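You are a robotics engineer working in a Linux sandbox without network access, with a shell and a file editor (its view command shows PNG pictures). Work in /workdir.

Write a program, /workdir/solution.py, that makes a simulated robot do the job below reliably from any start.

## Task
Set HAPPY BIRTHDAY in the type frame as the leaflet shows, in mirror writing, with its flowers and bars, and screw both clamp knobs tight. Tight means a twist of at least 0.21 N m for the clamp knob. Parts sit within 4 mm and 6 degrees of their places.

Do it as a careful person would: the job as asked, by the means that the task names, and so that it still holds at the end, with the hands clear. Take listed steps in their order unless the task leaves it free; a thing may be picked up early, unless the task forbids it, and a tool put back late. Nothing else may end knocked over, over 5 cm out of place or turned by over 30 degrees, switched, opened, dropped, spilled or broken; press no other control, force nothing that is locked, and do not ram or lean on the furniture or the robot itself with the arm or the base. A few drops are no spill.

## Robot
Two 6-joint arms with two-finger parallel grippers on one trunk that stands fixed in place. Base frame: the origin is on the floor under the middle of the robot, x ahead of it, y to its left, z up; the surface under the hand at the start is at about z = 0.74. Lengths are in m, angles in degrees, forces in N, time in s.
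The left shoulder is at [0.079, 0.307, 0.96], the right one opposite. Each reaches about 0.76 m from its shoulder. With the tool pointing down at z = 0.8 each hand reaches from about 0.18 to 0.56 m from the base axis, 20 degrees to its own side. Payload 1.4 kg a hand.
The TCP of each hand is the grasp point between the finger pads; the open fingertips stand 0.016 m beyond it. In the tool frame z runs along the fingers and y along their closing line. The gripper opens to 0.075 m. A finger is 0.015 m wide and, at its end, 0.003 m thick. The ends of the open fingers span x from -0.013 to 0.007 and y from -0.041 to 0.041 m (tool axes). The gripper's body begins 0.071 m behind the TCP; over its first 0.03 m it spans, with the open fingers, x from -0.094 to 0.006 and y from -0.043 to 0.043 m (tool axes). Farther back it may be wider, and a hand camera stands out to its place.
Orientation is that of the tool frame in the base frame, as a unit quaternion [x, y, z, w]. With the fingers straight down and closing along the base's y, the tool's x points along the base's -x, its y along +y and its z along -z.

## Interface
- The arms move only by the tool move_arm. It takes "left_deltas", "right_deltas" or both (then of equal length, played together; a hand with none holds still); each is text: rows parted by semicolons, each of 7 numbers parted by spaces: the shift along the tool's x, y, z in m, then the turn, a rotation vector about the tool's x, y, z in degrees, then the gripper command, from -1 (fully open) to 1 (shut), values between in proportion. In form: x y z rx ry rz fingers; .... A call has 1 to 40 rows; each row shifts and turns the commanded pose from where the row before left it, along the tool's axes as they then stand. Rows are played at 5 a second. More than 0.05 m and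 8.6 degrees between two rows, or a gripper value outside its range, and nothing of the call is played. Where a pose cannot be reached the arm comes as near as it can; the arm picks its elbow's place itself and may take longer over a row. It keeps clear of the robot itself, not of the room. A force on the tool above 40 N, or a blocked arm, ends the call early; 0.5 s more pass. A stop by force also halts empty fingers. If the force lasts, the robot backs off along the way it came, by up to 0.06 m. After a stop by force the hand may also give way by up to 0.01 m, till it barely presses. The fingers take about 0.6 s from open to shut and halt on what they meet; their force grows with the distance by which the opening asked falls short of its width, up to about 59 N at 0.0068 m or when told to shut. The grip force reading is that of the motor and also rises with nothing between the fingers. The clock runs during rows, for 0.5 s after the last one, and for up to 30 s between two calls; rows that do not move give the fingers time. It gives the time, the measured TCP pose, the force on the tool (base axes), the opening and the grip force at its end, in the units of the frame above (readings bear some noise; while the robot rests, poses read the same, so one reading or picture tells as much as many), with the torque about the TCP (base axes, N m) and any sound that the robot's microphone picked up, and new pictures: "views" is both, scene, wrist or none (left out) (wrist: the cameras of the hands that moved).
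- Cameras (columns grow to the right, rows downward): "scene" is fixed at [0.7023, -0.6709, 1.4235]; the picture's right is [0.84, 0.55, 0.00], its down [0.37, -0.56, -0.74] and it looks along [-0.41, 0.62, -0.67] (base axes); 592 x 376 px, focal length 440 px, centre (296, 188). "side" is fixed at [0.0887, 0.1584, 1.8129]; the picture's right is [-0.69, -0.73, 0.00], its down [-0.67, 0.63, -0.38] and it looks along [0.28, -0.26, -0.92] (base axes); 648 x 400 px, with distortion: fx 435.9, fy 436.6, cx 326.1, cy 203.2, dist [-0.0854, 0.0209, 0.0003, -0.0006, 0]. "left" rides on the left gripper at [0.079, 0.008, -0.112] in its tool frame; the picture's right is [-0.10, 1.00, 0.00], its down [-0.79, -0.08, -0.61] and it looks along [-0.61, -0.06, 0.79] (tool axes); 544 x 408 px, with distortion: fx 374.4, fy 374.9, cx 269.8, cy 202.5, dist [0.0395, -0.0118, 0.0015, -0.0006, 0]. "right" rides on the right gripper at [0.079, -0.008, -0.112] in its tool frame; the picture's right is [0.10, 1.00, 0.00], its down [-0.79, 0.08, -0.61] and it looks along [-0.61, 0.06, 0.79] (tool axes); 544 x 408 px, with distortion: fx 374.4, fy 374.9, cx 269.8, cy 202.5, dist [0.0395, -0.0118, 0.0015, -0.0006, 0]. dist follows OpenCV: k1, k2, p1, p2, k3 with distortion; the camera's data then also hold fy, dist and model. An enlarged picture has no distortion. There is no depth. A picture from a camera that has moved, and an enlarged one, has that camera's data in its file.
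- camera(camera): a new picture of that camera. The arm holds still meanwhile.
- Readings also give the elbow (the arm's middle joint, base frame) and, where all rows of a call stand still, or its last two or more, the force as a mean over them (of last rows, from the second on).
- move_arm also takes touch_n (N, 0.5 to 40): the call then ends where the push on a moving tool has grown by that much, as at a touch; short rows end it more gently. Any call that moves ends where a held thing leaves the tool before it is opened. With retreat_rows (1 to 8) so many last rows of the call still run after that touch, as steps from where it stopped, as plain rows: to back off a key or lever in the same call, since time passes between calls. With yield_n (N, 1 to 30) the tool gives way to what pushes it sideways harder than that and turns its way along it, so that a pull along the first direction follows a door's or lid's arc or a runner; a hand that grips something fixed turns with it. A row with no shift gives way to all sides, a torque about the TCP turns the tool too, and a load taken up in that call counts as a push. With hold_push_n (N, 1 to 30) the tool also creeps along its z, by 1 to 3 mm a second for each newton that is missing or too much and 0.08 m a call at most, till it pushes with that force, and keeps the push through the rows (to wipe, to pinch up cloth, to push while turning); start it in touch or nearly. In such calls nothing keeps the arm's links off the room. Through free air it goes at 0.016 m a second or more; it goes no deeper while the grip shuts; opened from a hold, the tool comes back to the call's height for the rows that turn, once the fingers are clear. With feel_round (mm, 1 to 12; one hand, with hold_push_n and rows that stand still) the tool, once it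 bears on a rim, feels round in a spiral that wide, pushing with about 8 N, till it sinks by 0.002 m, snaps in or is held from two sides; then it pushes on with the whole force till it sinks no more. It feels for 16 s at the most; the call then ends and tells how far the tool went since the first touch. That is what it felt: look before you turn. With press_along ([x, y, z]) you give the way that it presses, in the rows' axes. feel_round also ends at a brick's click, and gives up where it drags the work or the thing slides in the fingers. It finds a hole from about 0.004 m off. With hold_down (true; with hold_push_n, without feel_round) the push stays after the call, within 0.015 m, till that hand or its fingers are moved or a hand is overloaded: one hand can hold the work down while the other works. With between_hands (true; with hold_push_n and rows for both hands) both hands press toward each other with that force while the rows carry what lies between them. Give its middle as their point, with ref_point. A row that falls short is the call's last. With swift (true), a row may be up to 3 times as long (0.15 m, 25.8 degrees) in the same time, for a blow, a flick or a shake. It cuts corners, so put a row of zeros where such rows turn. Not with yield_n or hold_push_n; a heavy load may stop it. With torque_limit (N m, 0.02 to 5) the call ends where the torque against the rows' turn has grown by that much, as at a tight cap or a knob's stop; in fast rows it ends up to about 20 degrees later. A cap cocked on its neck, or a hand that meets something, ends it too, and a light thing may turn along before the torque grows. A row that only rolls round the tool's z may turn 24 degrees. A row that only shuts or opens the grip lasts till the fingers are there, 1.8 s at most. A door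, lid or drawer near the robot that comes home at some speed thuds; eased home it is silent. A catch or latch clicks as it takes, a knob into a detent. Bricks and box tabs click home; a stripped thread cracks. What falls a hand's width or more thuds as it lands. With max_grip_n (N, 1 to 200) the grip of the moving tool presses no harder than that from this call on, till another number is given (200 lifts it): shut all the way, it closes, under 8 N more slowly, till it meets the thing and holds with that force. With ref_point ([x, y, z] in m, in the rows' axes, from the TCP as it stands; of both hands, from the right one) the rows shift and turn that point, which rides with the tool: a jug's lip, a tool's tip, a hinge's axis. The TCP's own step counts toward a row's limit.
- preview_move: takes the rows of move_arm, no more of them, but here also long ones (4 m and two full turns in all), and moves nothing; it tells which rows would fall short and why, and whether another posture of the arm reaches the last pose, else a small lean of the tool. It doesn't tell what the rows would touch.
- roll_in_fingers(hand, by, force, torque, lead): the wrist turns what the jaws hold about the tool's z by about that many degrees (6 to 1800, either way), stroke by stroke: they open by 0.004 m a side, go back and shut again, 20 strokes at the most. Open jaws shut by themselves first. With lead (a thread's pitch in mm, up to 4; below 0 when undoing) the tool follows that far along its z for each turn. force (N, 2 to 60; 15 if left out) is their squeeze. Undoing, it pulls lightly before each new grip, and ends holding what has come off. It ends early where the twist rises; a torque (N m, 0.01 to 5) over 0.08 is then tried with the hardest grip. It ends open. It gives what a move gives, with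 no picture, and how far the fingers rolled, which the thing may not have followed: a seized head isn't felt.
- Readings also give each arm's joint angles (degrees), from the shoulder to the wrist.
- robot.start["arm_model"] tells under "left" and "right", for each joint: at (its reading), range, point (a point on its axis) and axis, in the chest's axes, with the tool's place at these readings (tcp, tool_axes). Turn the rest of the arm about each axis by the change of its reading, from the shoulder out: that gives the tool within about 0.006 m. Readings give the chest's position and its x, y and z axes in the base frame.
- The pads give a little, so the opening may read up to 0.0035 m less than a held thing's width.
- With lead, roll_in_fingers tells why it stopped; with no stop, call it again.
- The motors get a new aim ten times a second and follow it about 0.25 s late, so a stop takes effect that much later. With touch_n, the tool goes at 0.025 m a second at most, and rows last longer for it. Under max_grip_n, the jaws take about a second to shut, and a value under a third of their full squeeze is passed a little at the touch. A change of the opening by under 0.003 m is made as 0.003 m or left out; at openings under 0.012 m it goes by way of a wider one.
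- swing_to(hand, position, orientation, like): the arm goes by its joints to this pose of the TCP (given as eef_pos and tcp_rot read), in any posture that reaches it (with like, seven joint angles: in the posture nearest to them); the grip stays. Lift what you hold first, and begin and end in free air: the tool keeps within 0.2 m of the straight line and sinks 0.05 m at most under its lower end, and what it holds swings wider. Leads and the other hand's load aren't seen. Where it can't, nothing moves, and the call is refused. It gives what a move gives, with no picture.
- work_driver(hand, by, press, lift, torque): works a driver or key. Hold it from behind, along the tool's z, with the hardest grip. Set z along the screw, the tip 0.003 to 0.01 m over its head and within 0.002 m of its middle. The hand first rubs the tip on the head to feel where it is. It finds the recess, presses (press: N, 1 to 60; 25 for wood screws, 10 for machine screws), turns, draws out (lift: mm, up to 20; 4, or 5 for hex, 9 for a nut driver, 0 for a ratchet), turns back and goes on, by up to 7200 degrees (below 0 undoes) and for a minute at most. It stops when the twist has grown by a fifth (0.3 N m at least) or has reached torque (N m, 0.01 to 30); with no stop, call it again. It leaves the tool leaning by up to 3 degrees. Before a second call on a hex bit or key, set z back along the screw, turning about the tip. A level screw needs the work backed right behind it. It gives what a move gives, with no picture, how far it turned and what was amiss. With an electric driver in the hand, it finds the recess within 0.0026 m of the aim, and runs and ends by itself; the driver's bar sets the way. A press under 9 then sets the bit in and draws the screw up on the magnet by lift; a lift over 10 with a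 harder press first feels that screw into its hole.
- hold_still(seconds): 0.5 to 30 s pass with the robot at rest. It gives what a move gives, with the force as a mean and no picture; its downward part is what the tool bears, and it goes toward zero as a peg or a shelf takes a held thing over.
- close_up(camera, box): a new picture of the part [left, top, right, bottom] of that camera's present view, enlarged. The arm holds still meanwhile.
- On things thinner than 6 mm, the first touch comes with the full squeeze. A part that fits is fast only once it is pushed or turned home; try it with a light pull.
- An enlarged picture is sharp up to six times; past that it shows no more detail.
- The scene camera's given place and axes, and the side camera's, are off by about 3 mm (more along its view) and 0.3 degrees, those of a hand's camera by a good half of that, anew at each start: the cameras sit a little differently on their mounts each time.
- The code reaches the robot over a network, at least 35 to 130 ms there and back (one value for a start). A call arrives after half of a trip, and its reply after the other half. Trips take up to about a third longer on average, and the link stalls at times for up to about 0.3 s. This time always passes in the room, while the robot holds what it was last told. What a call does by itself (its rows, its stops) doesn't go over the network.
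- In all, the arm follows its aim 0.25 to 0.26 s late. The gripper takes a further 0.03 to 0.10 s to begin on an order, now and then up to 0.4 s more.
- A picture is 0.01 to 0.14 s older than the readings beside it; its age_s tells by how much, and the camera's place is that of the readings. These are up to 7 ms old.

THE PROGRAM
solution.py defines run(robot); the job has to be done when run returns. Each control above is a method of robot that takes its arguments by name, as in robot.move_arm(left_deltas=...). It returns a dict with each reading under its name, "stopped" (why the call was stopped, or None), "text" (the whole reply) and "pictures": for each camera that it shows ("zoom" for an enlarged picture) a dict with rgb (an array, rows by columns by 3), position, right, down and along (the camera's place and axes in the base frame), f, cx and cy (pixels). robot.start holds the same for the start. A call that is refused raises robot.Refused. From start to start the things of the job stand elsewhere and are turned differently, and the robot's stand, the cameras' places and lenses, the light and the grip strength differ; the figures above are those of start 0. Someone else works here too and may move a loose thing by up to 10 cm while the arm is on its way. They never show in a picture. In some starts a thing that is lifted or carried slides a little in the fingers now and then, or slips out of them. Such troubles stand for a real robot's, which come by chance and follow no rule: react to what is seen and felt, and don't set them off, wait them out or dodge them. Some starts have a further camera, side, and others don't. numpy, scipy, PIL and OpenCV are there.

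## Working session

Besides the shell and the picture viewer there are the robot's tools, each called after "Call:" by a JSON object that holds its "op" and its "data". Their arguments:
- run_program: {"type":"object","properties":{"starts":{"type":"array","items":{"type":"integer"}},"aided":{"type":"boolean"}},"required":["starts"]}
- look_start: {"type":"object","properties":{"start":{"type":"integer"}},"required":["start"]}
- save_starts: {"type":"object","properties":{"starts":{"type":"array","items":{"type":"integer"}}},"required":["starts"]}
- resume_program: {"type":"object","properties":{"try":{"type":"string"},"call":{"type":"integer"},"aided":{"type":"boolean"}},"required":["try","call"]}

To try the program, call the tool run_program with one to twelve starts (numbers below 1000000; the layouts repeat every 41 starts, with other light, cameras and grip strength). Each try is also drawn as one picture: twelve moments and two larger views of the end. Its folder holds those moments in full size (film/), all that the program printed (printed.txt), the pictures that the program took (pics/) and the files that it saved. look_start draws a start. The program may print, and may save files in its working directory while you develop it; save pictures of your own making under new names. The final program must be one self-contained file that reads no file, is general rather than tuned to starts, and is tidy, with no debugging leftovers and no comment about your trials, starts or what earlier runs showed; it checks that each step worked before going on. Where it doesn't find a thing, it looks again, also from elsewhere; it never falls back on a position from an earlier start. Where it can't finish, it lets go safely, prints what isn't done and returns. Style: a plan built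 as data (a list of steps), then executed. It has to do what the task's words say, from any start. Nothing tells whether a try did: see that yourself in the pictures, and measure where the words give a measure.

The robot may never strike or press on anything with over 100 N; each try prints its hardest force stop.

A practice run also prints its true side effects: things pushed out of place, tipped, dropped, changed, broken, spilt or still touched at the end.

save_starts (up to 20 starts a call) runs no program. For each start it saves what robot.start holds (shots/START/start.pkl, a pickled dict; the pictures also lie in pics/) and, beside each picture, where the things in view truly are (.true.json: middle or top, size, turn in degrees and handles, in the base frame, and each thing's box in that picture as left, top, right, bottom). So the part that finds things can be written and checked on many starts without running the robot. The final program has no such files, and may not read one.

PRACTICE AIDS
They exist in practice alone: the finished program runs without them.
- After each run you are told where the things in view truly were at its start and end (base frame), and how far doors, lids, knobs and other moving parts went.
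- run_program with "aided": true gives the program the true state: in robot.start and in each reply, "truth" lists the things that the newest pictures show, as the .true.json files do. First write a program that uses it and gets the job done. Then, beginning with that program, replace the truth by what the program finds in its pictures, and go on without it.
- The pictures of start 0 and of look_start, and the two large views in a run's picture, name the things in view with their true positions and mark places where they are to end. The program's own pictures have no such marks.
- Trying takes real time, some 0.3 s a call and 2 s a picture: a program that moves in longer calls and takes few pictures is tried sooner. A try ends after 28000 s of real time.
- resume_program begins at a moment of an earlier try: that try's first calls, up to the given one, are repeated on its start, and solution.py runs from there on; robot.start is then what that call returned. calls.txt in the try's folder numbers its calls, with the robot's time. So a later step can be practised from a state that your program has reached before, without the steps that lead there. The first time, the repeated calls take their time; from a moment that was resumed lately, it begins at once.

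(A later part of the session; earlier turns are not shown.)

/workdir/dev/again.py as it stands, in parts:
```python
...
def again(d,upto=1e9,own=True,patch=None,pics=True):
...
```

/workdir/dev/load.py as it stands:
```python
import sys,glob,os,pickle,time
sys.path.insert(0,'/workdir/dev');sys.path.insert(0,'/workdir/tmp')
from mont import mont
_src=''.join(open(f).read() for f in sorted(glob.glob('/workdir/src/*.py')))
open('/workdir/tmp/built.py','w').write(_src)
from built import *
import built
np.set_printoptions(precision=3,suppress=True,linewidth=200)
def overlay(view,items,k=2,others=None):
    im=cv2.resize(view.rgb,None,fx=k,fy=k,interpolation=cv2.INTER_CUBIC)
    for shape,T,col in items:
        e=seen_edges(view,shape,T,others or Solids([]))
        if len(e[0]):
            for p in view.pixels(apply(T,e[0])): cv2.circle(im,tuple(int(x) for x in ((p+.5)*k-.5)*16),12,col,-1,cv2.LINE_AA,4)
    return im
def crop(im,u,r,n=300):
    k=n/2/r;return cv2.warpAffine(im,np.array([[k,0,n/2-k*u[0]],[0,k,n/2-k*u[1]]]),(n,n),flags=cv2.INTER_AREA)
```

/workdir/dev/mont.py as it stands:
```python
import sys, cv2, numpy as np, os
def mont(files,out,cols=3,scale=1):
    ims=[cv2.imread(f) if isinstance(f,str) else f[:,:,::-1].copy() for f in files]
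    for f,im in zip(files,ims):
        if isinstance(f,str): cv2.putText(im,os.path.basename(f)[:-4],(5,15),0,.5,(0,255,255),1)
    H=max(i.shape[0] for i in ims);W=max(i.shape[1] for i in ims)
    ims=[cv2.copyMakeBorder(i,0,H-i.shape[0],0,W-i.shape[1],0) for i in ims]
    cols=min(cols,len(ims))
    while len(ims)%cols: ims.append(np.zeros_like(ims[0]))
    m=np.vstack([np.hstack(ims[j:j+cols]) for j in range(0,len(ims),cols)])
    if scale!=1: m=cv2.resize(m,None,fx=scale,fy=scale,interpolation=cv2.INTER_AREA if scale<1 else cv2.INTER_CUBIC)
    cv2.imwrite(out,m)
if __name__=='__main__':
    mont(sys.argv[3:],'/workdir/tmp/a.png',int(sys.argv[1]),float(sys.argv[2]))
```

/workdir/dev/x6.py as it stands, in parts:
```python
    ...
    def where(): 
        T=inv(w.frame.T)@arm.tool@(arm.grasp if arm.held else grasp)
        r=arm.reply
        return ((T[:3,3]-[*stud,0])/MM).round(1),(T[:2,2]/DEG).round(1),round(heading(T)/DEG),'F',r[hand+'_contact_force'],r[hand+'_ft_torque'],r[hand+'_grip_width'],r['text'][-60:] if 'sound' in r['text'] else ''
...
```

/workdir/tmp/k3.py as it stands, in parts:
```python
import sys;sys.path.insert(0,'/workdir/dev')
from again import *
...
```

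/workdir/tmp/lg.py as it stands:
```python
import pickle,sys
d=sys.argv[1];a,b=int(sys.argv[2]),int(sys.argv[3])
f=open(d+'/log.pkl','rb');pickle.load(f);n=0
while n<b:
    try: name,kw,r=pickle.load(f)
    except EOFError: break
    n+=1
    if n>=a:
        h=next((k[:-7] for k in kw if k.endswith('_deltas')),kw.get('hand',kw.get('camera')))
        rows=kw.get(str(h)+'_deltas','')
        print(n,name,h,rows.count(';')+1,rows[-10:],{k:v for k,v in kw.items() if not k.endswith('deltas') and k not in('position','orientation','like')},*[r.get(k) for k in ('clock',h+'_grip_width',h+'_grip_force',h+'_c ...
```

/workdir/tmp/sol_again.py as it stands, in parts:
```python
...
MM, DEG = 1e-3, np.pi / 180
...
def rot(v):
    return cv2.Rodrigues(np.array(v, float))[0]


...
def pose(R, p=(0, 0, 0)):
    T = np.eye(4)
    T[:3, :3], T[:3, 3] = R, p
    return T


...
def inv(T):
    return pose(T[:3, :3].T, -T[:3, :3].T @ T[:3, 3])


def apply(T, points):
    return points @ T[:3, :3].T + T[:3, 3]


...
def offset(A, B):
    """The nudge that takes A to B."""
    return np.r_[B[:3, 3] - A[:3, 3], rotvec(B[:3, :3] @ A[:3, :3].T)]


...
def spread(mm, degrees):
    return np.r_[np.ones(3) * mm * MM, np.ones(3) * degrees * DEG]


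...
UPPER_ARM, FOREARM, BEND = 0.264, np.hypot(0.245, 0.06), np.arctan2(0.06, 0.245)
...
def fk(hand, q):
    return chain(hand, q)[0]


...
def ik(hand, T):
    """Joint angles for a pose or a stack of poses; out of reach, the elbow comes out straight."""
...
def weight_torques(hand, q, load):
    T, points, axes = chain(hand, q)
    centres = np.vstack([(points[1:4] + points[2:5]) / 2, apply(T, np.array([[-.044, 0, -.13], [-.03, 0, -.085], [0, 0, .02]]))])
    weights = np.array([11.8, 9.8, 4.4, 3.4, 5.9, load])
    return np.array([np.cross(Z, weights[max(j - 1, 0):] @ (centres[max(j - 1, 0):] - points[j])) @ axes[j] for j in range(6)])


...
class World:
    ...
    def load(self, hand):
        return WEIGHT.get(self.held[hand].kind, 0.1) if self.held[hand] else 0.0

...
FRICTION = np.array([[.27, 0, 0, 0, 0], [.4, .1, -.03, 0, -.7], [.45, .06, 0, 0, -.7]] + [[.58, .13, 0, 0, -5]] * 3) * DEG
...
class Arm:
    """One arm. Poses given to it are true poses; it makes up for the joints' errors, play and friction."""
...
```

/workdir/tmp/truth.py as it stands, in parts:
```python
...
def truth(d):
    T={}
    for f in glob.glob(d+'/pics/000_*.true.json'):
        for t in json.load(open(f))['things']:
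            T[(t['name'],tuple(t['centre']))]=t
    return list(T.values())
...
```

View /workdir/tmp/a.png

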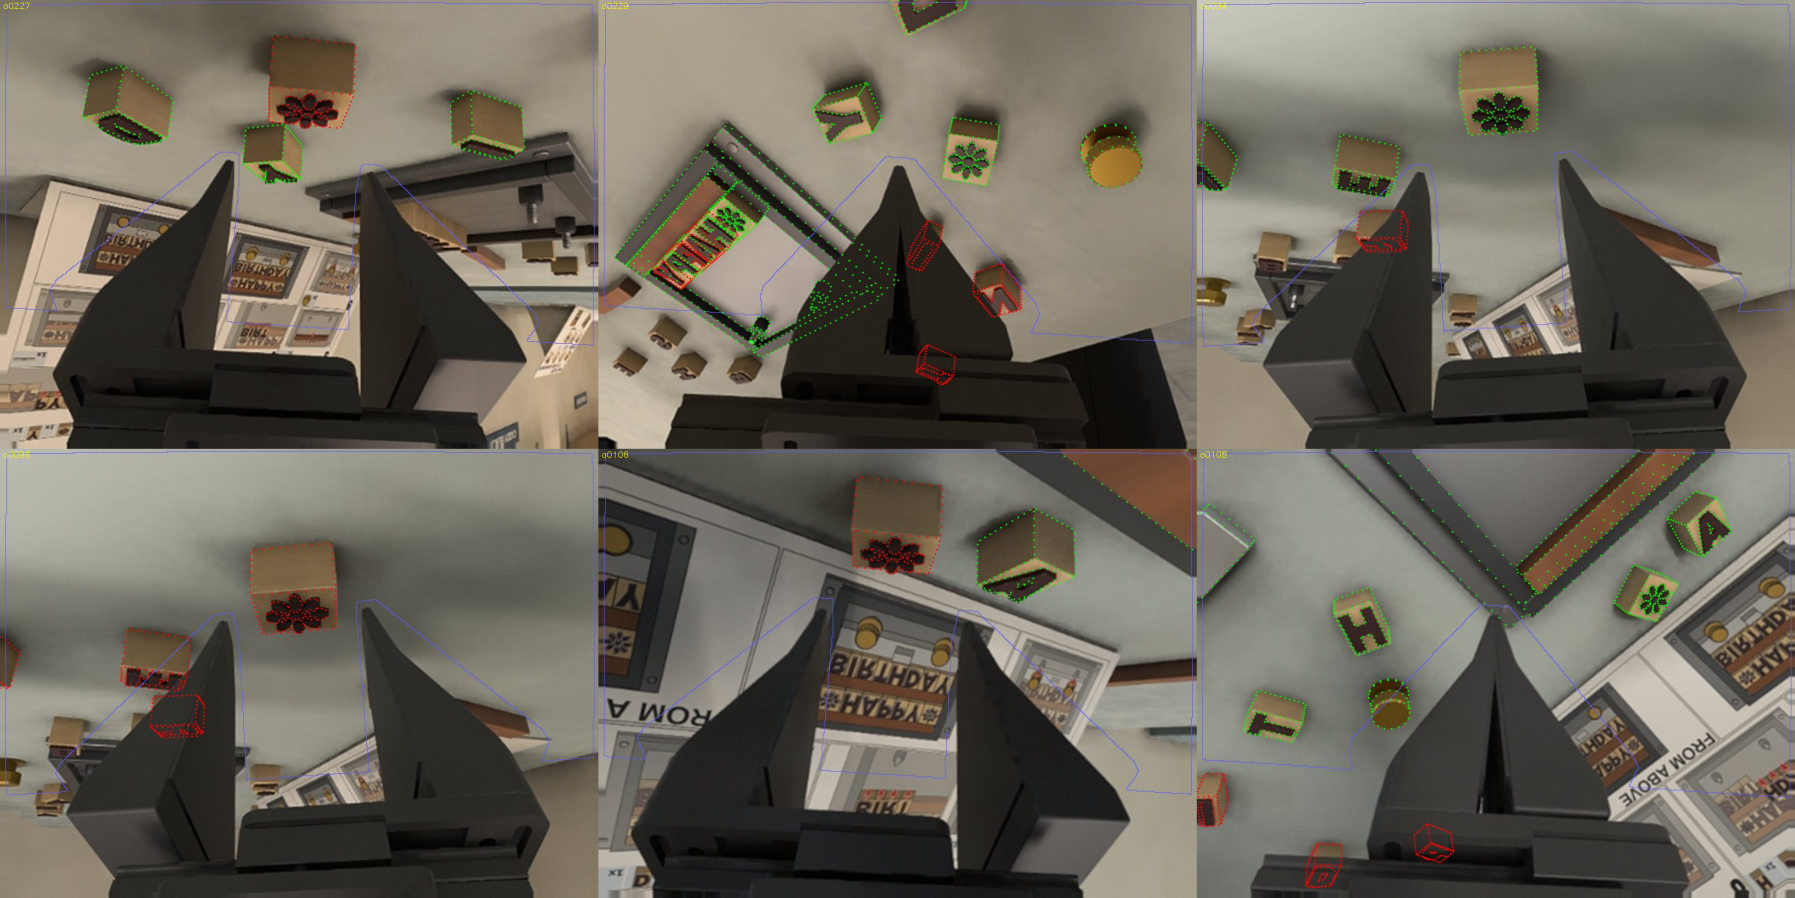

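```bash
cd /workdir && python3 tmp/lg.py runs/018_start3 93 103; python3 tmp/truth.py >/dev/null 2>&1; python3 - <<'E'
import sys;sys.path.insert(0,'/workdir/tmp')
from truth import *
for t in truth('/workdir/shots/3'): print(t['name'],t['centre'],t['yaw'])
E
python3 dev/mont.py 2 1.3 shots/3/pics/000_scene.png shots/3/pics/000_left.png
```

```text
93 move_arm left 17 -0.2773333 {} 227.8 0.0484 0.0 [1.9, 0.8, 0.1] [0.06, 0.05, 0.01] None
94 camera left 1  {'camera': 'left'} None None None None None None
95 move_arm left 9 -0.2773333 {} 230.7 0.0484 0.1 [-1.0, -0.1, 2.9] [0.06, 0.06, 0.03] None
96 camera left 1  {'camera': 'left'} None None None None None None
97 move_arm left 4 -0.2773333 {} 232.5 0.0484 0.1 [4.5, 1.8, -1.1] [0.03, 0.08, 0.03] None
98 move_arm left 4 -0.2773333 {} 233.9 0.0484 0.1 [-3.2, -1.8, 0.3] [0.0, 0.03, 0.04] None
99 move_arm left 4 -0.2773333 {} 235.4 0.0484 0.1 [4.6, 1.3, -0.9] [0.08, 0.03, 0.01] None
100 move_arm left 4 -0.2773333 {} 236.8 0.0484 0.0 [-3.9, -0.1, 1.4] [0.03, 0.03, -0.01] None
101 move_arm left 1  1.0000000 {'max_grip_n': 200} 238.0 0.0 38.1 [-4.3, -1.8, 1.9] [0.02, 0.01, 0.03] None
102 move_arm left 1 -0.2773333 {} 239.4 0.048 0.0 [-2.6, -1.0, 0.6] [0.03, 0.04, 0.0] None
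103 move_arm left 6 -0.2773333 {} 241.2 0.048 0.1 [0.2, 0.6, -2.8] [-0.03, -0.05, -0.01] None
flower type block [0.607, -0.024, 0.752] -151.0
letter h type block [0.476, -0.17, 0.752] 64.0
letter a type block [0.592, 0.03, 0.752] 91.0
letter p type block [0.671, -0.305, 0.752] 92.0
letter p type block [0.291, 0.18, 0.752] -69.0
letter y type block [0.319, 0.251, 0.752] -96.0
flower type block [0.509, 0.377, 0.752] 114.0
letter b type block [0.401, 0.151, 0.752] 175.0
letter i type block [0.489, -0.344, 0.752] 36.0
letter r type block [0.479, 0.222, 0.752] -70.0
letter t type block [0.479, -0.259, 0.752] 106.0
letter h type block [0.379, 0.285, 0.752] -165.0
letter d type block [0.602, -0.373, 0.752] -158.0
letter a type block [0.357, -0.121, 0.752] 132.0
letter y type block [0.324, -0.264, 0.752] 54.0
spacing bar [0.555, 0.227, 0.747] -89.0
```

View /workdir/tmp/a.png

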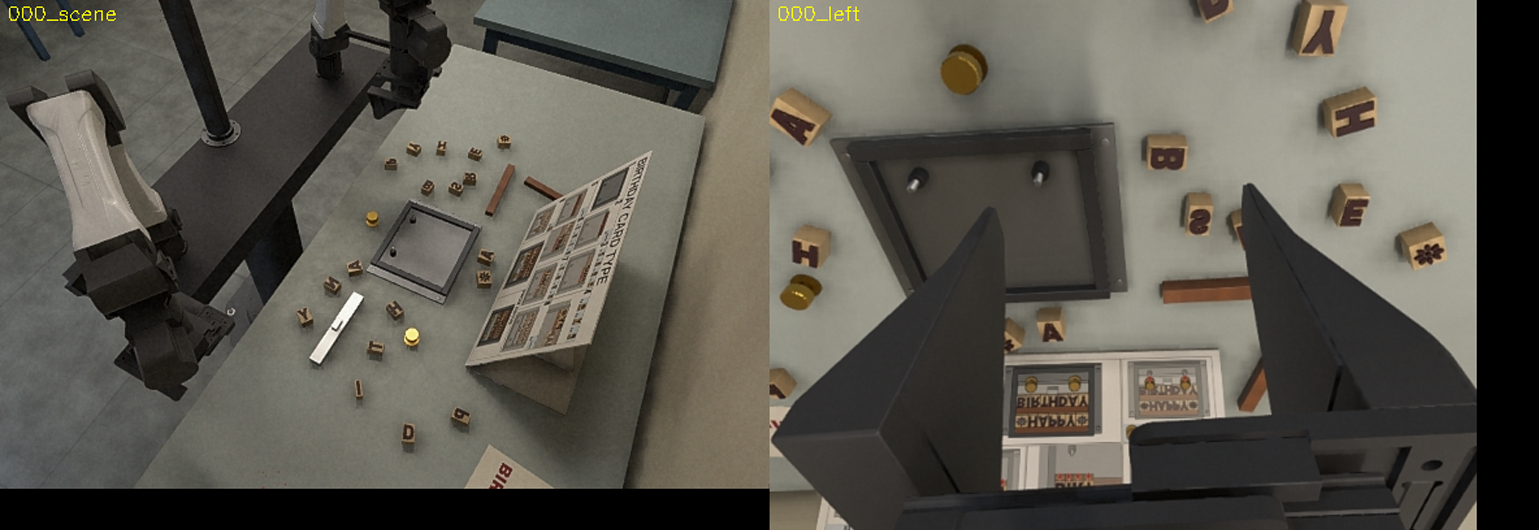

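```bash
cd /workdir && cat > tmp/k4.py <<'E'
import sys;sys.path.insert(0,'/workdir/dev')
from again import *
import numpy as np
d,a,b=sys.argv[1],int(sys.argv[2]),int(sys.argv[3])
def patch(S):
    send=S.Arm.send
    def s2(self,*a_,**k):
        try: return send(self,*a_,**k)
        finally:
            if a<=self.robot.n<=b:
                print(self.robot.n,self.hand,'q',(self.q/S.DEG).round(1),'cmd-q',((S.ik(self.hand,self.command)-self.q)/S.DEG).round(1),(S.apply(self.tool,S.TIP)*1e3).round(1),self.reply['text'][:0],[l for l in self.reply['text'].split('\n') if not l.startswith(('left','right','chest','clock'))])
    S.Arm.send=s2
S,job=again(d,upto=b,patch=patch,pics=False)
E
python3 tmp/k4.py runs/018_start3 89 106
```

```text
89 left q [ 32.1  65.1  39.9  57.7  82.3 -62.2] cmd-q [-0.2 -5.  10.8 -8.  -0.7 -0. ] [548.   -3.1 813.6]  []
91 left q [  37.4   49.6   59.2   63.9  105.9 -107.2] cmd-q [-0.3 -6.3  9.2 -7.6 -0.3 -0.9] [523.3  46.2 876.7]  []
93 left q [-15.1  48.6  75.2  55.5  63.3 -81. ] cmd-q [-1.3  1.   2.7 -4.2 -4.1 -0.8] [515.3 368.3 793.8]  []
95 left q [-15.   50.6  78.   49.6  63.2 -81.5] cmd-q [-1.4  2.6  2.5 -4.5 -3.9 -1.4] [518.7 368.6 767.5]  []
97 left q [-14.9  50.4  79.9  47.8  63.6 -81.5] cmd-q [-1.3  0.1  3.1 -5.2 -3.8 -1. ] [514.7 368.3 760.2]  []
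98 left q [-15.   50.6  77.5  50.3  63.4 -81.7] cmd-q [-1.3  2.7  2.3 -5.  -3.9 -1.2] [518.3 369.2 769. ]  []
99 left q [-15.   50.4  80.2  47.7  63.8 -81.7] cmd-q [-1.2  0.1  2.9 -5.  -4.  -0.8] [513.6 368.8 759. ]  []
100 left q [-15.   50.7  78.1  49.9  63.6 -81.7] cmd-q [-1.3  2.5  2.1 -4.8 -4.1 -1.2] [516.4 369.5 765.7]  []
101 left q [-15.1  50.8  77.9  49.8  63.2 -81.7] cmd-q [-1.2  2.4  2.3 -4.7 -3.6 -1.2] [518.1 368.5 766.6]  []
102 left q [-15.1  50.8  77.9  49.8  63.3 -81.7] cmd-q [-1.2  2.4  2.3 -4.7 -3.7 -1.2] [518.1 368.5 766.6]  []
103 left q [-14.2  48.6  72.6  58.1  65.5 -81.2] cmd-q [-1.  -1.4  3.2 -4.3 -2.3 -0.7] [518.3 370.5 802.2]  []
104 left q [-41.1  -3.1 101.3  84.5  93.4   3.5] cmd-q [-4.7 -0.7  7.3 -6.3 -2.2 -3.9] [215.8 441.5 993.8]  []
105 right q [26.3 56.6 68.  12.7 85.8 -2. ] cmd-q [ 0.1  0.6 -0.  -0.9 -0.6 -0.6] [608.  -35.9 786. ]  []
106 right q [26.3 56.6 68.  12.7 85.8 -2. ] cmd-q [ 0.1  0.6 -0.  -0.9 -0.6 -0.6] [608.1 -35.3 786.8]  []
replay: upto
```

```bash
cd /workdir && python3 tmp/k4.py runs/018_start3 62 89; python3 tmp/lg.py runs/018_start3 72 89 | cut -c1-200
```

```text
63 left q [-3.6 58.7 52.7 65.5 68.4 98.1] cmd-q [-0.3  1.  -0.3  0.2 -1.1  0.4] [586.3 211.9 839.8]  []
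65 left q [  3.8  62.   50.1  68.1  69.9 -87.1] cmd-q [ 0.3  1.9 -0.9  0.4  0.5 -0.8] [562.5 236.6 789.1]  []
67 left q [  4.   65.2  53.1  62.   69.7 -87.4] cmd-q [ 0.2  1.7 -0.  -0.  -0.9 -0.4] [563.4 234.7 749.4]  []
69 left q [  3.9  65.   54.5  61.2  69.4 -87.1] cmd-q [ 0.  -0.  -0.4 -0.  -0.8  0.4] [560.  234.8 744.8]  []
70 left q [  3.8  65.   54.5  61.2  69.4 -87.2] cmd-q [ 0.  -0.2 -1.2  0.8 -0.1  0. ] [560.1 234.7 744.8]  []
71 left q [  3.7  65.1  54.3  61.6  69.4 -87.2] cmd-q [ 0.  -0.3 -1.1  0.4 -0.1 -0.1] [559.3 234.7 745.3]  []
72 left q [  3.7  65.1  53.   61.8  69.4 -87.2] cmd-q [-0.1 -0.2  0.2 -0.2 -0.1 -0.1] [565.7 234.1 750.8]  []
73 left q [  3.7  65.2  52.9  62.   69.4 -87.2] cmd-q [-0.1 -0.3  0.3 -0.4 -0.1 -0.1] [565.4 234.1 750.7]  []
74 left q [  3.7  62.1  48.2  69.9  69.4 -87.2] cmd-q [-0.  -1.8 -1.   0.4 -0.1 -0.1] [563.9 233.8 796. ]  []
76 left q [ 32.8  55.   60.2  46.5  84.  -61.5] cmd-q [ 0.  -1.6  0.1 -0.8  0.8  0.2] [526.3   9.  809.6]  []
78 left q [ 32.3  56.2  61.8  43.4  84.2 -62.1] cmd-q [-0.4  1.5  0.2 -0.6  0.7 -0.3] [529.4   9.9 794.8]  []
80 left q [ 32.3  56.6  61.7  43.8  83.7 -61.8] cmd-q [-0.1  1.2 -0.2  0.1 -0.7  0.3] [527.2  11.2 790.7]  []
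81 left q [ 32.6  58.   63.4  40.   84.1 -61.8] cmd-q [ 0.2  1.4  0.5 -0.8  0.7 -0.1] [529.8  10.2 773.5]  []
83 left q [ 32.5  58.1  63.3  40.1  83.8 -61.8] cmd-q [-0.   1.4 -0.2  0.3 -0.8 -0.1] [529.1  10.4 772.2]  []
84 left q [ 32.5  58.   63.4  40.3  83.8 -61.8] cmd-q [-0.  -0.1 -0.3  0.4 -0.  -0.1] [528.5  10.9 771.8]  []
85 left q [ 31.6  57.4  68.1  33.9  80.2 -60.9] cmd-q [-0.4 -1.8  0.8 -1.9 -1.3  0.3] [526.9   5.6 758.9]  []
86 left q [ 31.7  57.5  68.1  34.   80.3 -61. ] cmd-q [-0.5 -1.8  0.8 -1.9 -1.4  0.4] [526.9   5.5 759.1]  []
87 left q [ 31.2  62.1  58.   42.3  80.4 -62.2] cmd-q [-0.7 -1.1  4.9 -5.5 -1.2 -0.1] [535.3   5.3 760.5]  []
88 left q [ 32.   62.8  53.   46.8  81.6 -62.1] cmd-q [-0.1 -3.5  7.4 -6.1 -0.5  0.6] [539.5   1.6 775.9]  []
89 left q [ 32.1  65.1  39.9  57.7  82.3 -62.2] cmd-q [-0.2 -5.  10.8 -8.  -0.7 -0. ] [548.   -3.1 813.6]  []
replay: upto
72 move_arm left 3  0.0400000 {} 193.3 0.0359 0.1 [1.3, 0.3, 0.4] [0.01, 0.0, 0.04] None
73 move_arm left 1  1.0000000 {'max_grip_n': 200} 194.3 0.0168 53.0 [-1.8, 0.5, -0.7] [0.01, 0.0, 0.0] None
74 move_arm left 8  1.0000000 {} 196.5 0.0168 52.8 [1.1, 0.8, -2.3] [0.01, -0.05, -0.01] None
75 camera left 1  {'camera': 'left'} None None None None None None
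76 move_arm left 12  1.0000000 {} 200.0 0.0168 53.1 [5.7, -3.1, -1.7] [0.03, 0.05, -0.06] None
77 camera left 1  {'camera': 'left'} None None None None None None
78 move_arm left 8  1.0000000 {} 202.7 0.0168 53.4 [-0.2, -0.6, 1.2] [-0.01, 0.03, 0.01] None
79 camera left 1  {'camera': 'left'} None None None None None None
80 move_arm left 3  1.0000000 {} 204.3 0.0168 53.0 [-4.5, 3.3, 0.7] [0.01, -0.05, -0.02] None
81 move_arm left 8  1.0000000 {} 206.6 0.0168 52.8 [-0.1, -0.3, 1.7] [0.03, 0.05, -0.02] None
82 camera left 1  {'camera': 'left'} None None None None None None
83 move_arm left 3  1.0000000 {} 208.2 0.0168 52.7 [-3.0, 1.2, 0.7] [0.04, -0.05, 0.03] None
84 move_arm left 3  1.0000000 {} 209.6 0.0168 53.0 [-1.2, -0.1, -0.8] [-0.03, -0.02, -0.01] None
85 move_arm left 12  1.0000000 {} 212.6 0.0168 53.3 [4.5, -3.1, -1.8] [0.08, 0.0, -0.05] None
86 move_arm left 1  0.3120000 {} 214.0 0.0257 0.0 [-0.4, 0.5, -0.7] [-0.01, -0.02, 0.01] None
87 move_arm left 6  0.3120000 {} 215.9 0.0257 0.0 [-6.0, 3.1, 0.7] [-0.05, -0.01, 0.01] None
88 move_arm left 3  0.3120000 {} 217.1 0.0257 0.0 [0.3, -0.2, -0.4] [-0.05, -0.05, -0.05] None
89 move_arm left 5  0.3120000 {} 218.7 0.0257 0.1 [-4.6, 3.8, -0.6] [-0.01, 0.01, -0.01] None
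```

```bash
cd /workdir && python3 - <<'E'
import pickle,sys
sys.path.insert(0,'dev')
import numpy as np
np.set_printoptions(precision=4,suppress=True,linewidth=200)
from load import *
f=open('runs/018_start3/log.pkl','rb');pickle.load(f);n=0
while n<90:
    name,kw,r=pickle.load(f);n+=1
    if n>=84 and name=='move_arm':
        q=np.array(r['left_joint angles'])
        print(n,q,r['left_eef_pos'],fk('left',q[[0,1,3,4,5,6]]*DEG)[:3,3],r['left_elbow'],r['clock'])
        print(np.array([x.split() for x in kw['left_deltas'].split(';')],float)*[1e3,1e3,1e3,1,1,1,1])
print(r['text'])
E
```

```text
84 [ 32.5  58.    0.   63.4  40.3  83.8 -61.8] [0.5274, 0.0269, 0.7855] [0.527 0.027 0.786] [0.2659, 0.169, 1.1001] 209.6
[[ -4.066  10.134 -13.53   -2.093  -0.242   0.164   1.   ]
 [  0.939  -1.798  -0.17    0.418   0.223  -0.052   1.   ]
 [  0.      0.      0.      0.      0.      0.      1.   ]]
85 [ 31.6  57.4   0.   68.1  33.9  80.2 -60.9] [0.5271, 0.0238, 0.7721] [0.527 0.024 0.772] [0.2671, 0.1731, 1.1021] 212.6
[[  2.273  -2.086   7.213   0.152   0.69   -0.28    1.   ]
 [ -1.255  -1.954   3.386   0.191   0.41    0.055   1.   ]
 [ -3.17   -0.265   1.621  -0.024   0.033   0.039   1.   ]
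 [ -2.539  -0.21    1.297  -0.02    0.026   0.032   1.   ]
 [ -0.952  -0.079   0.486  -0.007   0.01    0.012   1.   ]
 [ -4.927  13.881 -18.998  -2.186  -3.278   0.424   1.   ]
 [  1.578  -0.791   2.814  -0.19   -1.26   -0.3     1.   ]
 [  2.041  -1.805   3.465  -0.219  -1.578  -1.423   1.   ]
 [  1.388  -0.611   2.172  -0.13   -1.011  -0.239   1.   ]
 [  0.536  -0.228   0.803  -0.049  -0.379  -0.09    1.   ]
 [  0.      0.      0.      0.      0.      0.      1.   ]
 [  0.      0.      0.      0.      0.      0.      1.   ]]
86 [ 31.7  57.5   0.   68.1  34.   80.3 -61. ] [0.5266, 0.0234, 0.7716] [0.526 0.024 0.771] [0.266, 0.1718, 1.102] 214.0
[[0.    0.    0.    0.    0.    0.    0.312]]
87 [ 31.2  62.1   0.   58.   42.3  80.4 -62.2] [0.5358, 0.0243, 0.7736] [0.536 0.024 0.773] [0.2771, 0.169, 1.0841] 215.9
[[ 11.547 -13.075  15.302   2.799   2.356   0.392   0.312]
 [  2.172   1.136   1.949   0.354  -0.022  -0.076   0.312]
 [  0.874   4.137   0.142   0.003  -0.013  -0.005   0.312]
 [  0.7     3.31    0.113   0.002  -0.01   -0.004   0.312]
 [  0.263   1.241   0.042   0.001  -0.004  -0.001   0.312]
 [  0.      0.      0.      0.      0.      0.      0.312]]
88 [ 32.   62.8   0.   53.   46.8  81.6 -62.1] [0.5386, 0.018, 0.789] [0.538 0.018 0.789] [0.276, 0.1652, 1.0811] 217.1
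[[-11.569   7.924 -17.836  -0.514   1.397   0.351   0.312]
 [ -4.385  -2.377  -2.554  -0.325  -0.156   0.21    0.312]
 [ -0.136  -1.487  -0.238   0.003   0.001  -0.001   0.312]]
89 [ 32.1  65.1   0.   39.9  57.7  82.3 -62.2] [0.5474, 0.0139, 0.8269] [0.547 0.014 0.827] [0.2801, 0.1622, 1.071] 218.7
[[ -6.671  12.205 -12.372   0.224   0.62    0.599   0.312]
 [ -2.882   2.997  -8.22   -0.375  -0.198   0.063   0.312]
 [ -1.904   1.552  -7.195  -0.001  -0.      0.      0.312]
 [ -0.713   0.58   -2.699   0.      0.      0.      0.312]
 [  0.      0.      0.      0.      0.      0.      0.312]]
taken
```

```bash
cd /workdir && cat > tmp/c1.py <<'E'
import pickle,sys
sys.path.insert(0,'dev')
import numpy as np
from load import *
np.set_printoptions(precision=1,suppress=True,linewidth=200)
def calls(d):
    f=open(d+'/log.pkl','rb');pickle.load(f);L=[]
    while 1:
        try: L.append(pickle.load(f))
        except EOFError: return L
def sim(L,h,reset=None,lo=0,hi=1e9):
    C=None;out=[]
    for n,(name,kw,r) in enumerate(L,1):
        if 'refused' in r: continue
        if name=='swing_to' and kw['hand']==h: C=pose(Rotation.from_quat(kw['orientation']).as_matrix(),kw['position'])
        if name=='move_arm' and h+'_deltas' in kw and C is not None:
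            for x in kw[h+'_deltas'].split(';'):
                x=np.array(x.split(),float);C=C@pose(rot(x[3:6]*DEG),x[:3])
            q=np.array(r[h+'_joint angles'])[[0,1,3,4,5,6]]*DEG
            if n==reset or r['stopped']: C=fk(h,q)
            if lo<=n<=hi: out.append((n,(ik(h,C)-q)/DEG))
    return out
if __name__=='__main__':
    L=calls('runs/018_start3')
    for reset in (None,85,86,87,88,89):
        print('reset',reset)
        for n,d in sim(L,'left',reset,85,104): 
            if n in(87,88,89,91,93,95,97,104): print('  ',n,d)
E
python3 tmp/c1.py
```

```text
reset None
   87 [-0.7 -1.1  4.9 -5.5 -1.2 -0.1]
   88 [-0.1 -3.5  7.3 -6.2 -0.5  0.6]
   89 [-0.2 -5.1 10.8 -8.  -0.7 -0. ]
   91 [-0.3 -6.3  9.2 -7.6 -0.3 -0.9]
   93 [-1.3  1.   2.8 -4.2 -4.1 -0.8]
   95 [-1.4  2.6  2.5 -4.5 -3.9 -1.4]
   97 [-1.2  0.1  3.2 -5.2 -3.8 -1. ]
   104 [-4.8 -0.7  7.3 -6.3 -2.2 -3.9]
reset 85
   87 [-0.4  0.5  4.2 -3.7  0.1 -0.4]
   88 [ 0.3 -1.6  6.3 -4.3  0.8  0.4]
   89 [ 0.3 -2.7  9.  -5.8  0.6 -0.1]
   91 [ 0.3 -3.7  7.1 -5.2  0.8 -0.6]
   93 [-0.9  0.4  2.6 -2.6 -1.1 -0.6]
   95 [-1.2  1.8  2.7 -2.9 -1.  -1.5]
   97 [-1.  -0.7  3.2 -3.5 -0.9 -1.1]
   104 [-2.1 -1.7  4.8 -3.3  0.7 -1.3]
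reset 86
   87 [-0.3  0.6  4.3 -3.6  0.2 -0.5]
   88 [ 0.4 -1.5  6.3 -4.2  0.9  0.3]
   89 [ 0.4 -2.6  8.9 -5.7  0.7 -0.2]
   91 [ 0.4 -3.6  7.1 -5.1  0.9 -0.7]
   93 [-0.8  0.5  2.4 -2.4 -0.9 -0.6]
   95 [-1.1  1.8  2.5 -2.7 -0.8 -1.6]
   97 [-0.9 -0.6  3.  -3.3 -0.7 -1.2]
   104 [-1.8 -1.7  4.5 -3.1  0.9 -1.2]
reset 87
   87 [ 0. -0.  0. -0.  0.  0.]
   88 [ 0.7 -1.7  1.3 -0.2  0.7  0.8]
   89 [ 0.6 -1.5  1.5 -0.6  0.5  0.2]
   91 [ 0.6 -3.2  1.2 -0.7  0.7 -0.4]
   93 [-0.1 -1.   0.8 -0.4 -2.   0.4]
   95 [-0.3  0.   1.4 -1.  -1.8 -0.4]
   97 [-0.1 -2.4  1.9 -1.6 -1.7 -0.1]
   104 [-1.3 -1.8  1.7 -0.2 -0.3 -0.5]
reset 88
   87 [-0.7 -1.1  4.9 -5.5 -1.2 -0.1]
   88 [-0. -0.  0. -0. -0. -0.]
   89 [-0.1  0.4 -0.2 -0.2 -0.3 -0.6]
   91 [-0.3 -2.2  1.4 -1.7  0.  -1.5]
   93 [-0.3  2.1 -2.5  0.7 -2.  -0.2]
   95 [-0.5  3.1 -1.9  0.2 -1.8 -1. ]
   97 [-0.3  0.6 -1.3 -0.4 -1.7 -0.6]
   104 [-0.7  0.6  1.  -1.3 -0.  -0.2]
reset 89
   87 [-0.7 -1.1  4.9 -5.5 -1.2 -0.1]
   88 [-0.1 -3.5  7.3 -6.2 -0.5  0.6]
   89 [ 0. -0.  0. -0.  0.  0.]
   91 [-0.1 -2.2  0.8 -0.8  0.2 -0.7]
   93 [-0.4  0.6 -0.5  0.  -1.8  0.3]
   95 [-0.6  1.6  0.1 -0.5 -1.7 -0.5]
   97 [-0.4 -0.8  0.6 -1.1 -1.6 -0.2]
   104 [-0.9 -0.6  1.4 -0.5  0.1  0.1]
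```

```bash
cd /workdir && cat > tmp/c2.py <<'E'
import sys;sys.path.insert(0,'/workdir/tmp')
from c1 import *
def offs(d,h):
    L=calls(d);C=None;q0=None;way=np.zeros(6);out=[]
    for n,(name,kw,r) in enumerate(L,1):
        if 'refused' in r: continue
        if name=='swing_to' and kw['hand']==h: C=pose(Rotation.from_quat(kw['orientation']).as_matrix(),kw['position']);out.append((n,None,None,None))
        if name=='move_arm' and h+'_deltas' in kw and C is not None:
            rows=np.array([x.split() for x in kw[h+'_deltas'].split(';')],float);Cs=[C]
            for x in rows: C=C@pose(rot(x[3:6]*DEG),x[:3]);Cs.append(C)
            q=np.array(r[h+'_joint angles'])[[0,1,3,4,5,6]]*DEG
            if r['stopped']: C=fk(h,q)
            qs=ik(h,np.array(Cs))
            for a,b in zip(qs,qs[1:]): way=np.where(abs(b-a)>0.03*DEG,np.sign(b-a),way)
            own=weight_torques(h,q,0)
            R=fk(h,q+(np.c_[way,way*abs(own),own,np.ones(6),0*own]*FRICTION).sum(1))
            out.append((n,offset(C,R)/spread(1,1),(inv(C)@R)[:3,3]/MM,(np.linalg.norm(rows[:,:3],axis=1).max()/MM,(qs[:,2].min()-BEND)/DEG,len(rows))))
    return out
if __name__=='__main__':
    for n,o,t,x in offs(sys.argv[1],sys.argv[2]):
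        if int(sys.argv[3])<=n<=int(sys.argv[4]): print(n,o,t,x and np.array(x))
E
python3 tmp/c2.py runs/018_start3 left 63 104
```

```text
63 [-0.3  0.5 -0.6  0.4  0.3  0.1] [-0.8  0.2  0.3] [17.4 38.6 12. ]
65 [-1.4  0.4 -0.2  0.1 -0.1  0.2] [ 0.4 -1.4  0.1] [ 8.3 34.2 30. ]
67 [-0.2  0.4  0.3  0.3 -0.3 -0.2] [ 0.3 -0.2 -0.4] [10.2 35.5  9. ]
69 [ 3.   3.  10.7  0.1 -1.3  0.5] [ -1.1   2.7 -11.1] [16.6 39.3  3. ]
70 [ 4.2  4.5 11.4  0.6 -1.5 -0.2] [  0.2   3.9 -12.4] [ 4.  39.5  3. ]
71 [ 3.2  4.7 11.5  0.6 -1.2 -0.1] [  0.3   2.9 -12.5] [ 3.  39.5  3. ]
72 [ 2.2  3.7 -8.6  0.7 -0.1 -0.2] [6.5 2.2 6.7] [ 3.2 39.4  3. ]
73 [ 1.5  3.7 -9.   0.7  0.1 -0.2] [6.7 1.5 7.1] [ 0.  39.4  1. ]
74 [-1.8  0.5 -1.2 -0.4  0.4 -0.2] [ 0.8 -1.8  0.9] [15.6 33.4  8. ]
76 [-4.4 -0.6 -0.6  0.   0.6  0. ] [-1.  -4.3 -0.3] [33.7 33.4 12. ]
78 [-2.1 -0.4 -0.1  0.1  0.2 -0.5] [-0.6 -2.  -0.2] [23.1 46.5  8. ]
80 [-1.4 -3.4  1.9  0.   0.  -0.1] [-3.9 -0.8 -1.2] [ 9.  47.7  3. ]
81 [-0.7 -0.2  1.   0.1 -0.  -0.6] [-0.5 -0.4 -1.1] [ 6.6 47.7  8. ]
83 [ 4.6  1.2  4.9 -0.1 -0.7 -0.1] [ 0.5  5.4 -4.2] [ 6.9 49.4  3. ]
84 [ 7.7 -0.  18.5 -0.5 -2.1 -0. ] [ -3.5  11.7 -15.8] [17.4 49.3  3. ]
85 [-3.5  2.9  0.1  1.   0.6  0.4] [ 2.2 -3.4 -1.9] [24.  46.7 12. ]
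86 [-4.3  2.7 -0.9  1.2  0.7  0.2] [ 2.3 -4.5 -1.2] [ 0.  55.1  1. ]
87 [-2.8 -1.   1.5  2.1  2.  -0.7] [-1.7 -2.4 -1.6] [23.2 49.1  6. ]
88 [ 5.5 -3.8 15.2  1.1 -0.1 -0. ] [ -7.4   8.9 -11.8] [22.7 44.4  3. ]
89 [ 8.9 -0.4 24.8  1.3 -0.6 -0.1] [ -6.1  14.4 -21.1] [18.6 36.9  5. ]
91 [ 2.5 -5.7  1.4  2.4  1.8 -0.2] [-1.   6.2 -1.1] [15.3 26.3 14. ]
93 [-5.4  0.3  5.4  2.7  3.2  0.1] [-0.5 -5.1 -5.6] [40.3 45.7 17. ]
95 [-1.7  0.3 15.5  2.9  1.9 -0.3] [ -7.1  -2.1 -13.7] [10.5 61.7  9. ]
97 [ 0.4  2.  20.7  2.9  1.4 -0.4] [ -9.    1.2 -18.7] [26.8 64.5  4. ]
98 [ 4.6  2.5 21.9  3.1  0.9 -0.4] [-10.7   4.4 -19.3] [ 8.6 66.1  4. ]
99 [-0.5  2.4 19.6  3.1  1.5 -0.5] [ -7.8   0.4 -18.1] [26.8 64.1  4. ]
100 [ 2.6  2.6 18.9  3.2  1.3 -0.4] [ -8.4   2.7 -17.1] [ 8.1 66.4  4. ]
101 [ 4.   2.6 19.2  2.9  1.  -0.3] [ -9.1   4.  -17.1] [ 0.  66.4  1. ]
102 [ 4.   2.8 19.1  3.   1.  -0.3] [ -8.8   4.1 -17.2] [ 0.  66.4  1. ]
103 [ 0.5 -1.6 17.5  2.5  1.9  0. ] [ -9.5  -0.3 -14.8] [35.5 62.   6. ]
104 [ 6.  -9.4 30.   2.2  2.  -0.1] [  4.  -10.2 -30. ] [25.  59.3 21. ]
```

```bash
cd /workdir && python3 - <<'E'
import sys;sys.path.insert(0,'/workdir/tmp')
from c1 import *
L=calls('runs/018_start3')
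for n in (85,86,87): print(n,[l for l in L[n-1][2]['text'].split('\n') if not l.startswith(('right','chest'))],[k for k in L[n-1][2] if k not in L[83][2]])
import glob,re,collections
c=collections.Counter()
for d in sorted(glob.glob('runs/*/log.pkl')):
    try: LL=calls(d[:-8])
    except Exception as e: continue
    for name,kw,r in LL:
        for l in r.get('text','').split('\n'): c[re.sub(r'[-\d.]+','#',l).replace('left','H').replace('right','H')[:150]]+=1
for k,v in c.most_common(50): print(v,k)
E
grep -n "85\b\|86\b\|87\b" runs/018_start3/calls.txt | cut -c1-200 | head -5
```

```text
85 ['clock: 212.6', 'left_eef_pos: [0.5271, 0.0238, 0.7721]', 'left_tcp_rot: [0.719, 0.667, -0.036, 0.194]', 'left_contact_force: [4.5, -3.1, -1.8]', 'left_mean force: [4.45, -3.0, -1.61]', 'left_ft_torque: [0.08, 0.0, -0.05]', 'left_grip_width: 0.0168', 'left_grip_force: 53.3', 'left_joint angles: [31.6, 57.4, 0.0, 68.1, 33.9, 80.2, -60.9]', 'left_elbow: [0.2671, 0.1731, 1.1021]', "left joints allow a turn about the tool's z of: [50.0, -180.0]"] ['left_mean force', 'right_mean force']
86 ['clock: 214.0', 'left_eef_pos: [0.5266, 0.0234, 0.7716]', 'left_tcp_rot: [0.72, 0.666, -0.036, 0.192]', 'left_contact_force: [-0.4, 0.5, -0.7]', 'left_mean force: [0.15, -0.06, 0.03]', 'left_ft_torque: [-0.01, -0.02, 0.01]', 'left_grip_width: 0.0257', 'left_grip_force: 0.0', 'left_joint angles: [31.7, 57.5, 0.0, 68.1, 34.0, 80.3, -61.0]', 'left_elbow: [0.266, 0.1718, 1.102]', "left hand out of reach, approached as far as the arm can: row 1 (row 1: the arm can't take that pose from this posture; short by 0.0 m and 3.0 degrees)", "left joints allow a turn about the tool's z of: [50.0, -180.0]"] ['left_mean force', 'left hand out of reach, approached as far as the arm can', 'right_mean force']
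87 ['clock: 215.9', 'left_eef_pos: [0.5358, 0.0243, 0.7736]', 'left_tcp_rot: [0.725, 0.666, -0.039, 0.17]', 'left_contact_force: [-6.0, 3.1, 0.7]', 'left_ft_torque: [-0.05, -0.01, 0.01]', 'left_grip_width: 0.0257', 'left_grip_force: 0.0', 'left_joint angles: [31.2, 62.1, 0.0, 58.0, 42.3, 80.4, -62.2]', 'left_elbow: [0.2771, 0.169, 1.0841]', "left joints allow a turn about the tool's z of: [50.0, -180.0]"] []
4376 H_eef_pos: [#, #, #]
4376 H_tcp_rot: [#, #, #, #]
4376 H_contact_force: [#, #, #]
4376 H_ft_torque: [#, #, #]
4376 H_grip_width: #
4376 H_grip_force: #
4376 H_joint angles: [#, #, #, #, #, #, #]
4376 H_elbow: [#, #, #]
2502 H_mean force: [#, #, #]
2188 clock: #
2188 chest position: [#, #, #]
2188 chest axes: [[#, #, #], [#, #, #], [#, #, #]]
2147 H joints allow a turn about the tool's z of: [#, #]
743 taken
122 # times; it has an f, cx and cy of its own
21 stopped in row # (H hand): the torque grew by the amount asked; the commanded pose is now the measured one
4 stopped in row # (H hand): the held thing H the tool; the commanded pose is now the measured one
1 H hand out of reach, approached as far as the arm can: row # (row #: the arm can't take that pose from this posture; short by # m and # degrees)
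32:32 86.1 s move_arm
33:33 86.2 s camera
65:65 185.2 s move_arm
66:66 185.3 s camera
85:85 212.6 s move_arm
```

```bash
cd /workdir/runs/018_start3 && python3 ../../dev/mont.py 5 0.34 o0026.jpg o0028.jpg o0030.jpg o0033.jpg o0035.jpg o0037.jpg o0040.jpg o0042.jpg o0045.jpg o0047.jpg o0050.jpg o0052.jpg o0054.jpg o0056.jpg o0059.jpg o0062.jpg o0064.jpg o0066.jpg o0068.jpg o0092.jpg; cat ../../dev/mont.py
```

```text
import sys, cv2, numpy as np, os
def mont(files,out,cols=3,scale=1):
    ims=[cv2.imread(f) if isinstance(f,str) else f[:,:,::-1].copy() for f in files]
    for f,im in zip(files,ims):
        if isinstance(f,str): cv2.putText(im,os.path.basename(f)[:-4],(5,15),0,.5,(0,255,255),1)
    H=max(i.shape[0] for i in ims);W=max(i.shape[1] for i in ims)
    ims=[cv2.copyMakeBorder(i,0,H-i.shape[0],0,W-i.shape[1],0) for i in ims]
    cols=min(cols,len(ims))
    while len(ims)%cols: ims.append(np.zeros_like(ims[0]))
    m=np.vstack([np.hstack(ims[j:j+cols]) for j in range(0,len(ims),cols)])
    if scale!=1: m=cv2.resize(m,None,fx=scale,fy=scale,interpolation=cv2.INTER_AREA if scale<1 else cv2.INTER_CUBIC)
    cv2.imwrite(out,m)
if __name__=='__main__':
    mont(sys.argv[3:],'/workdir/tmp/a.png',int(sys.argv[1]),float(sys.argv[2]))
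```

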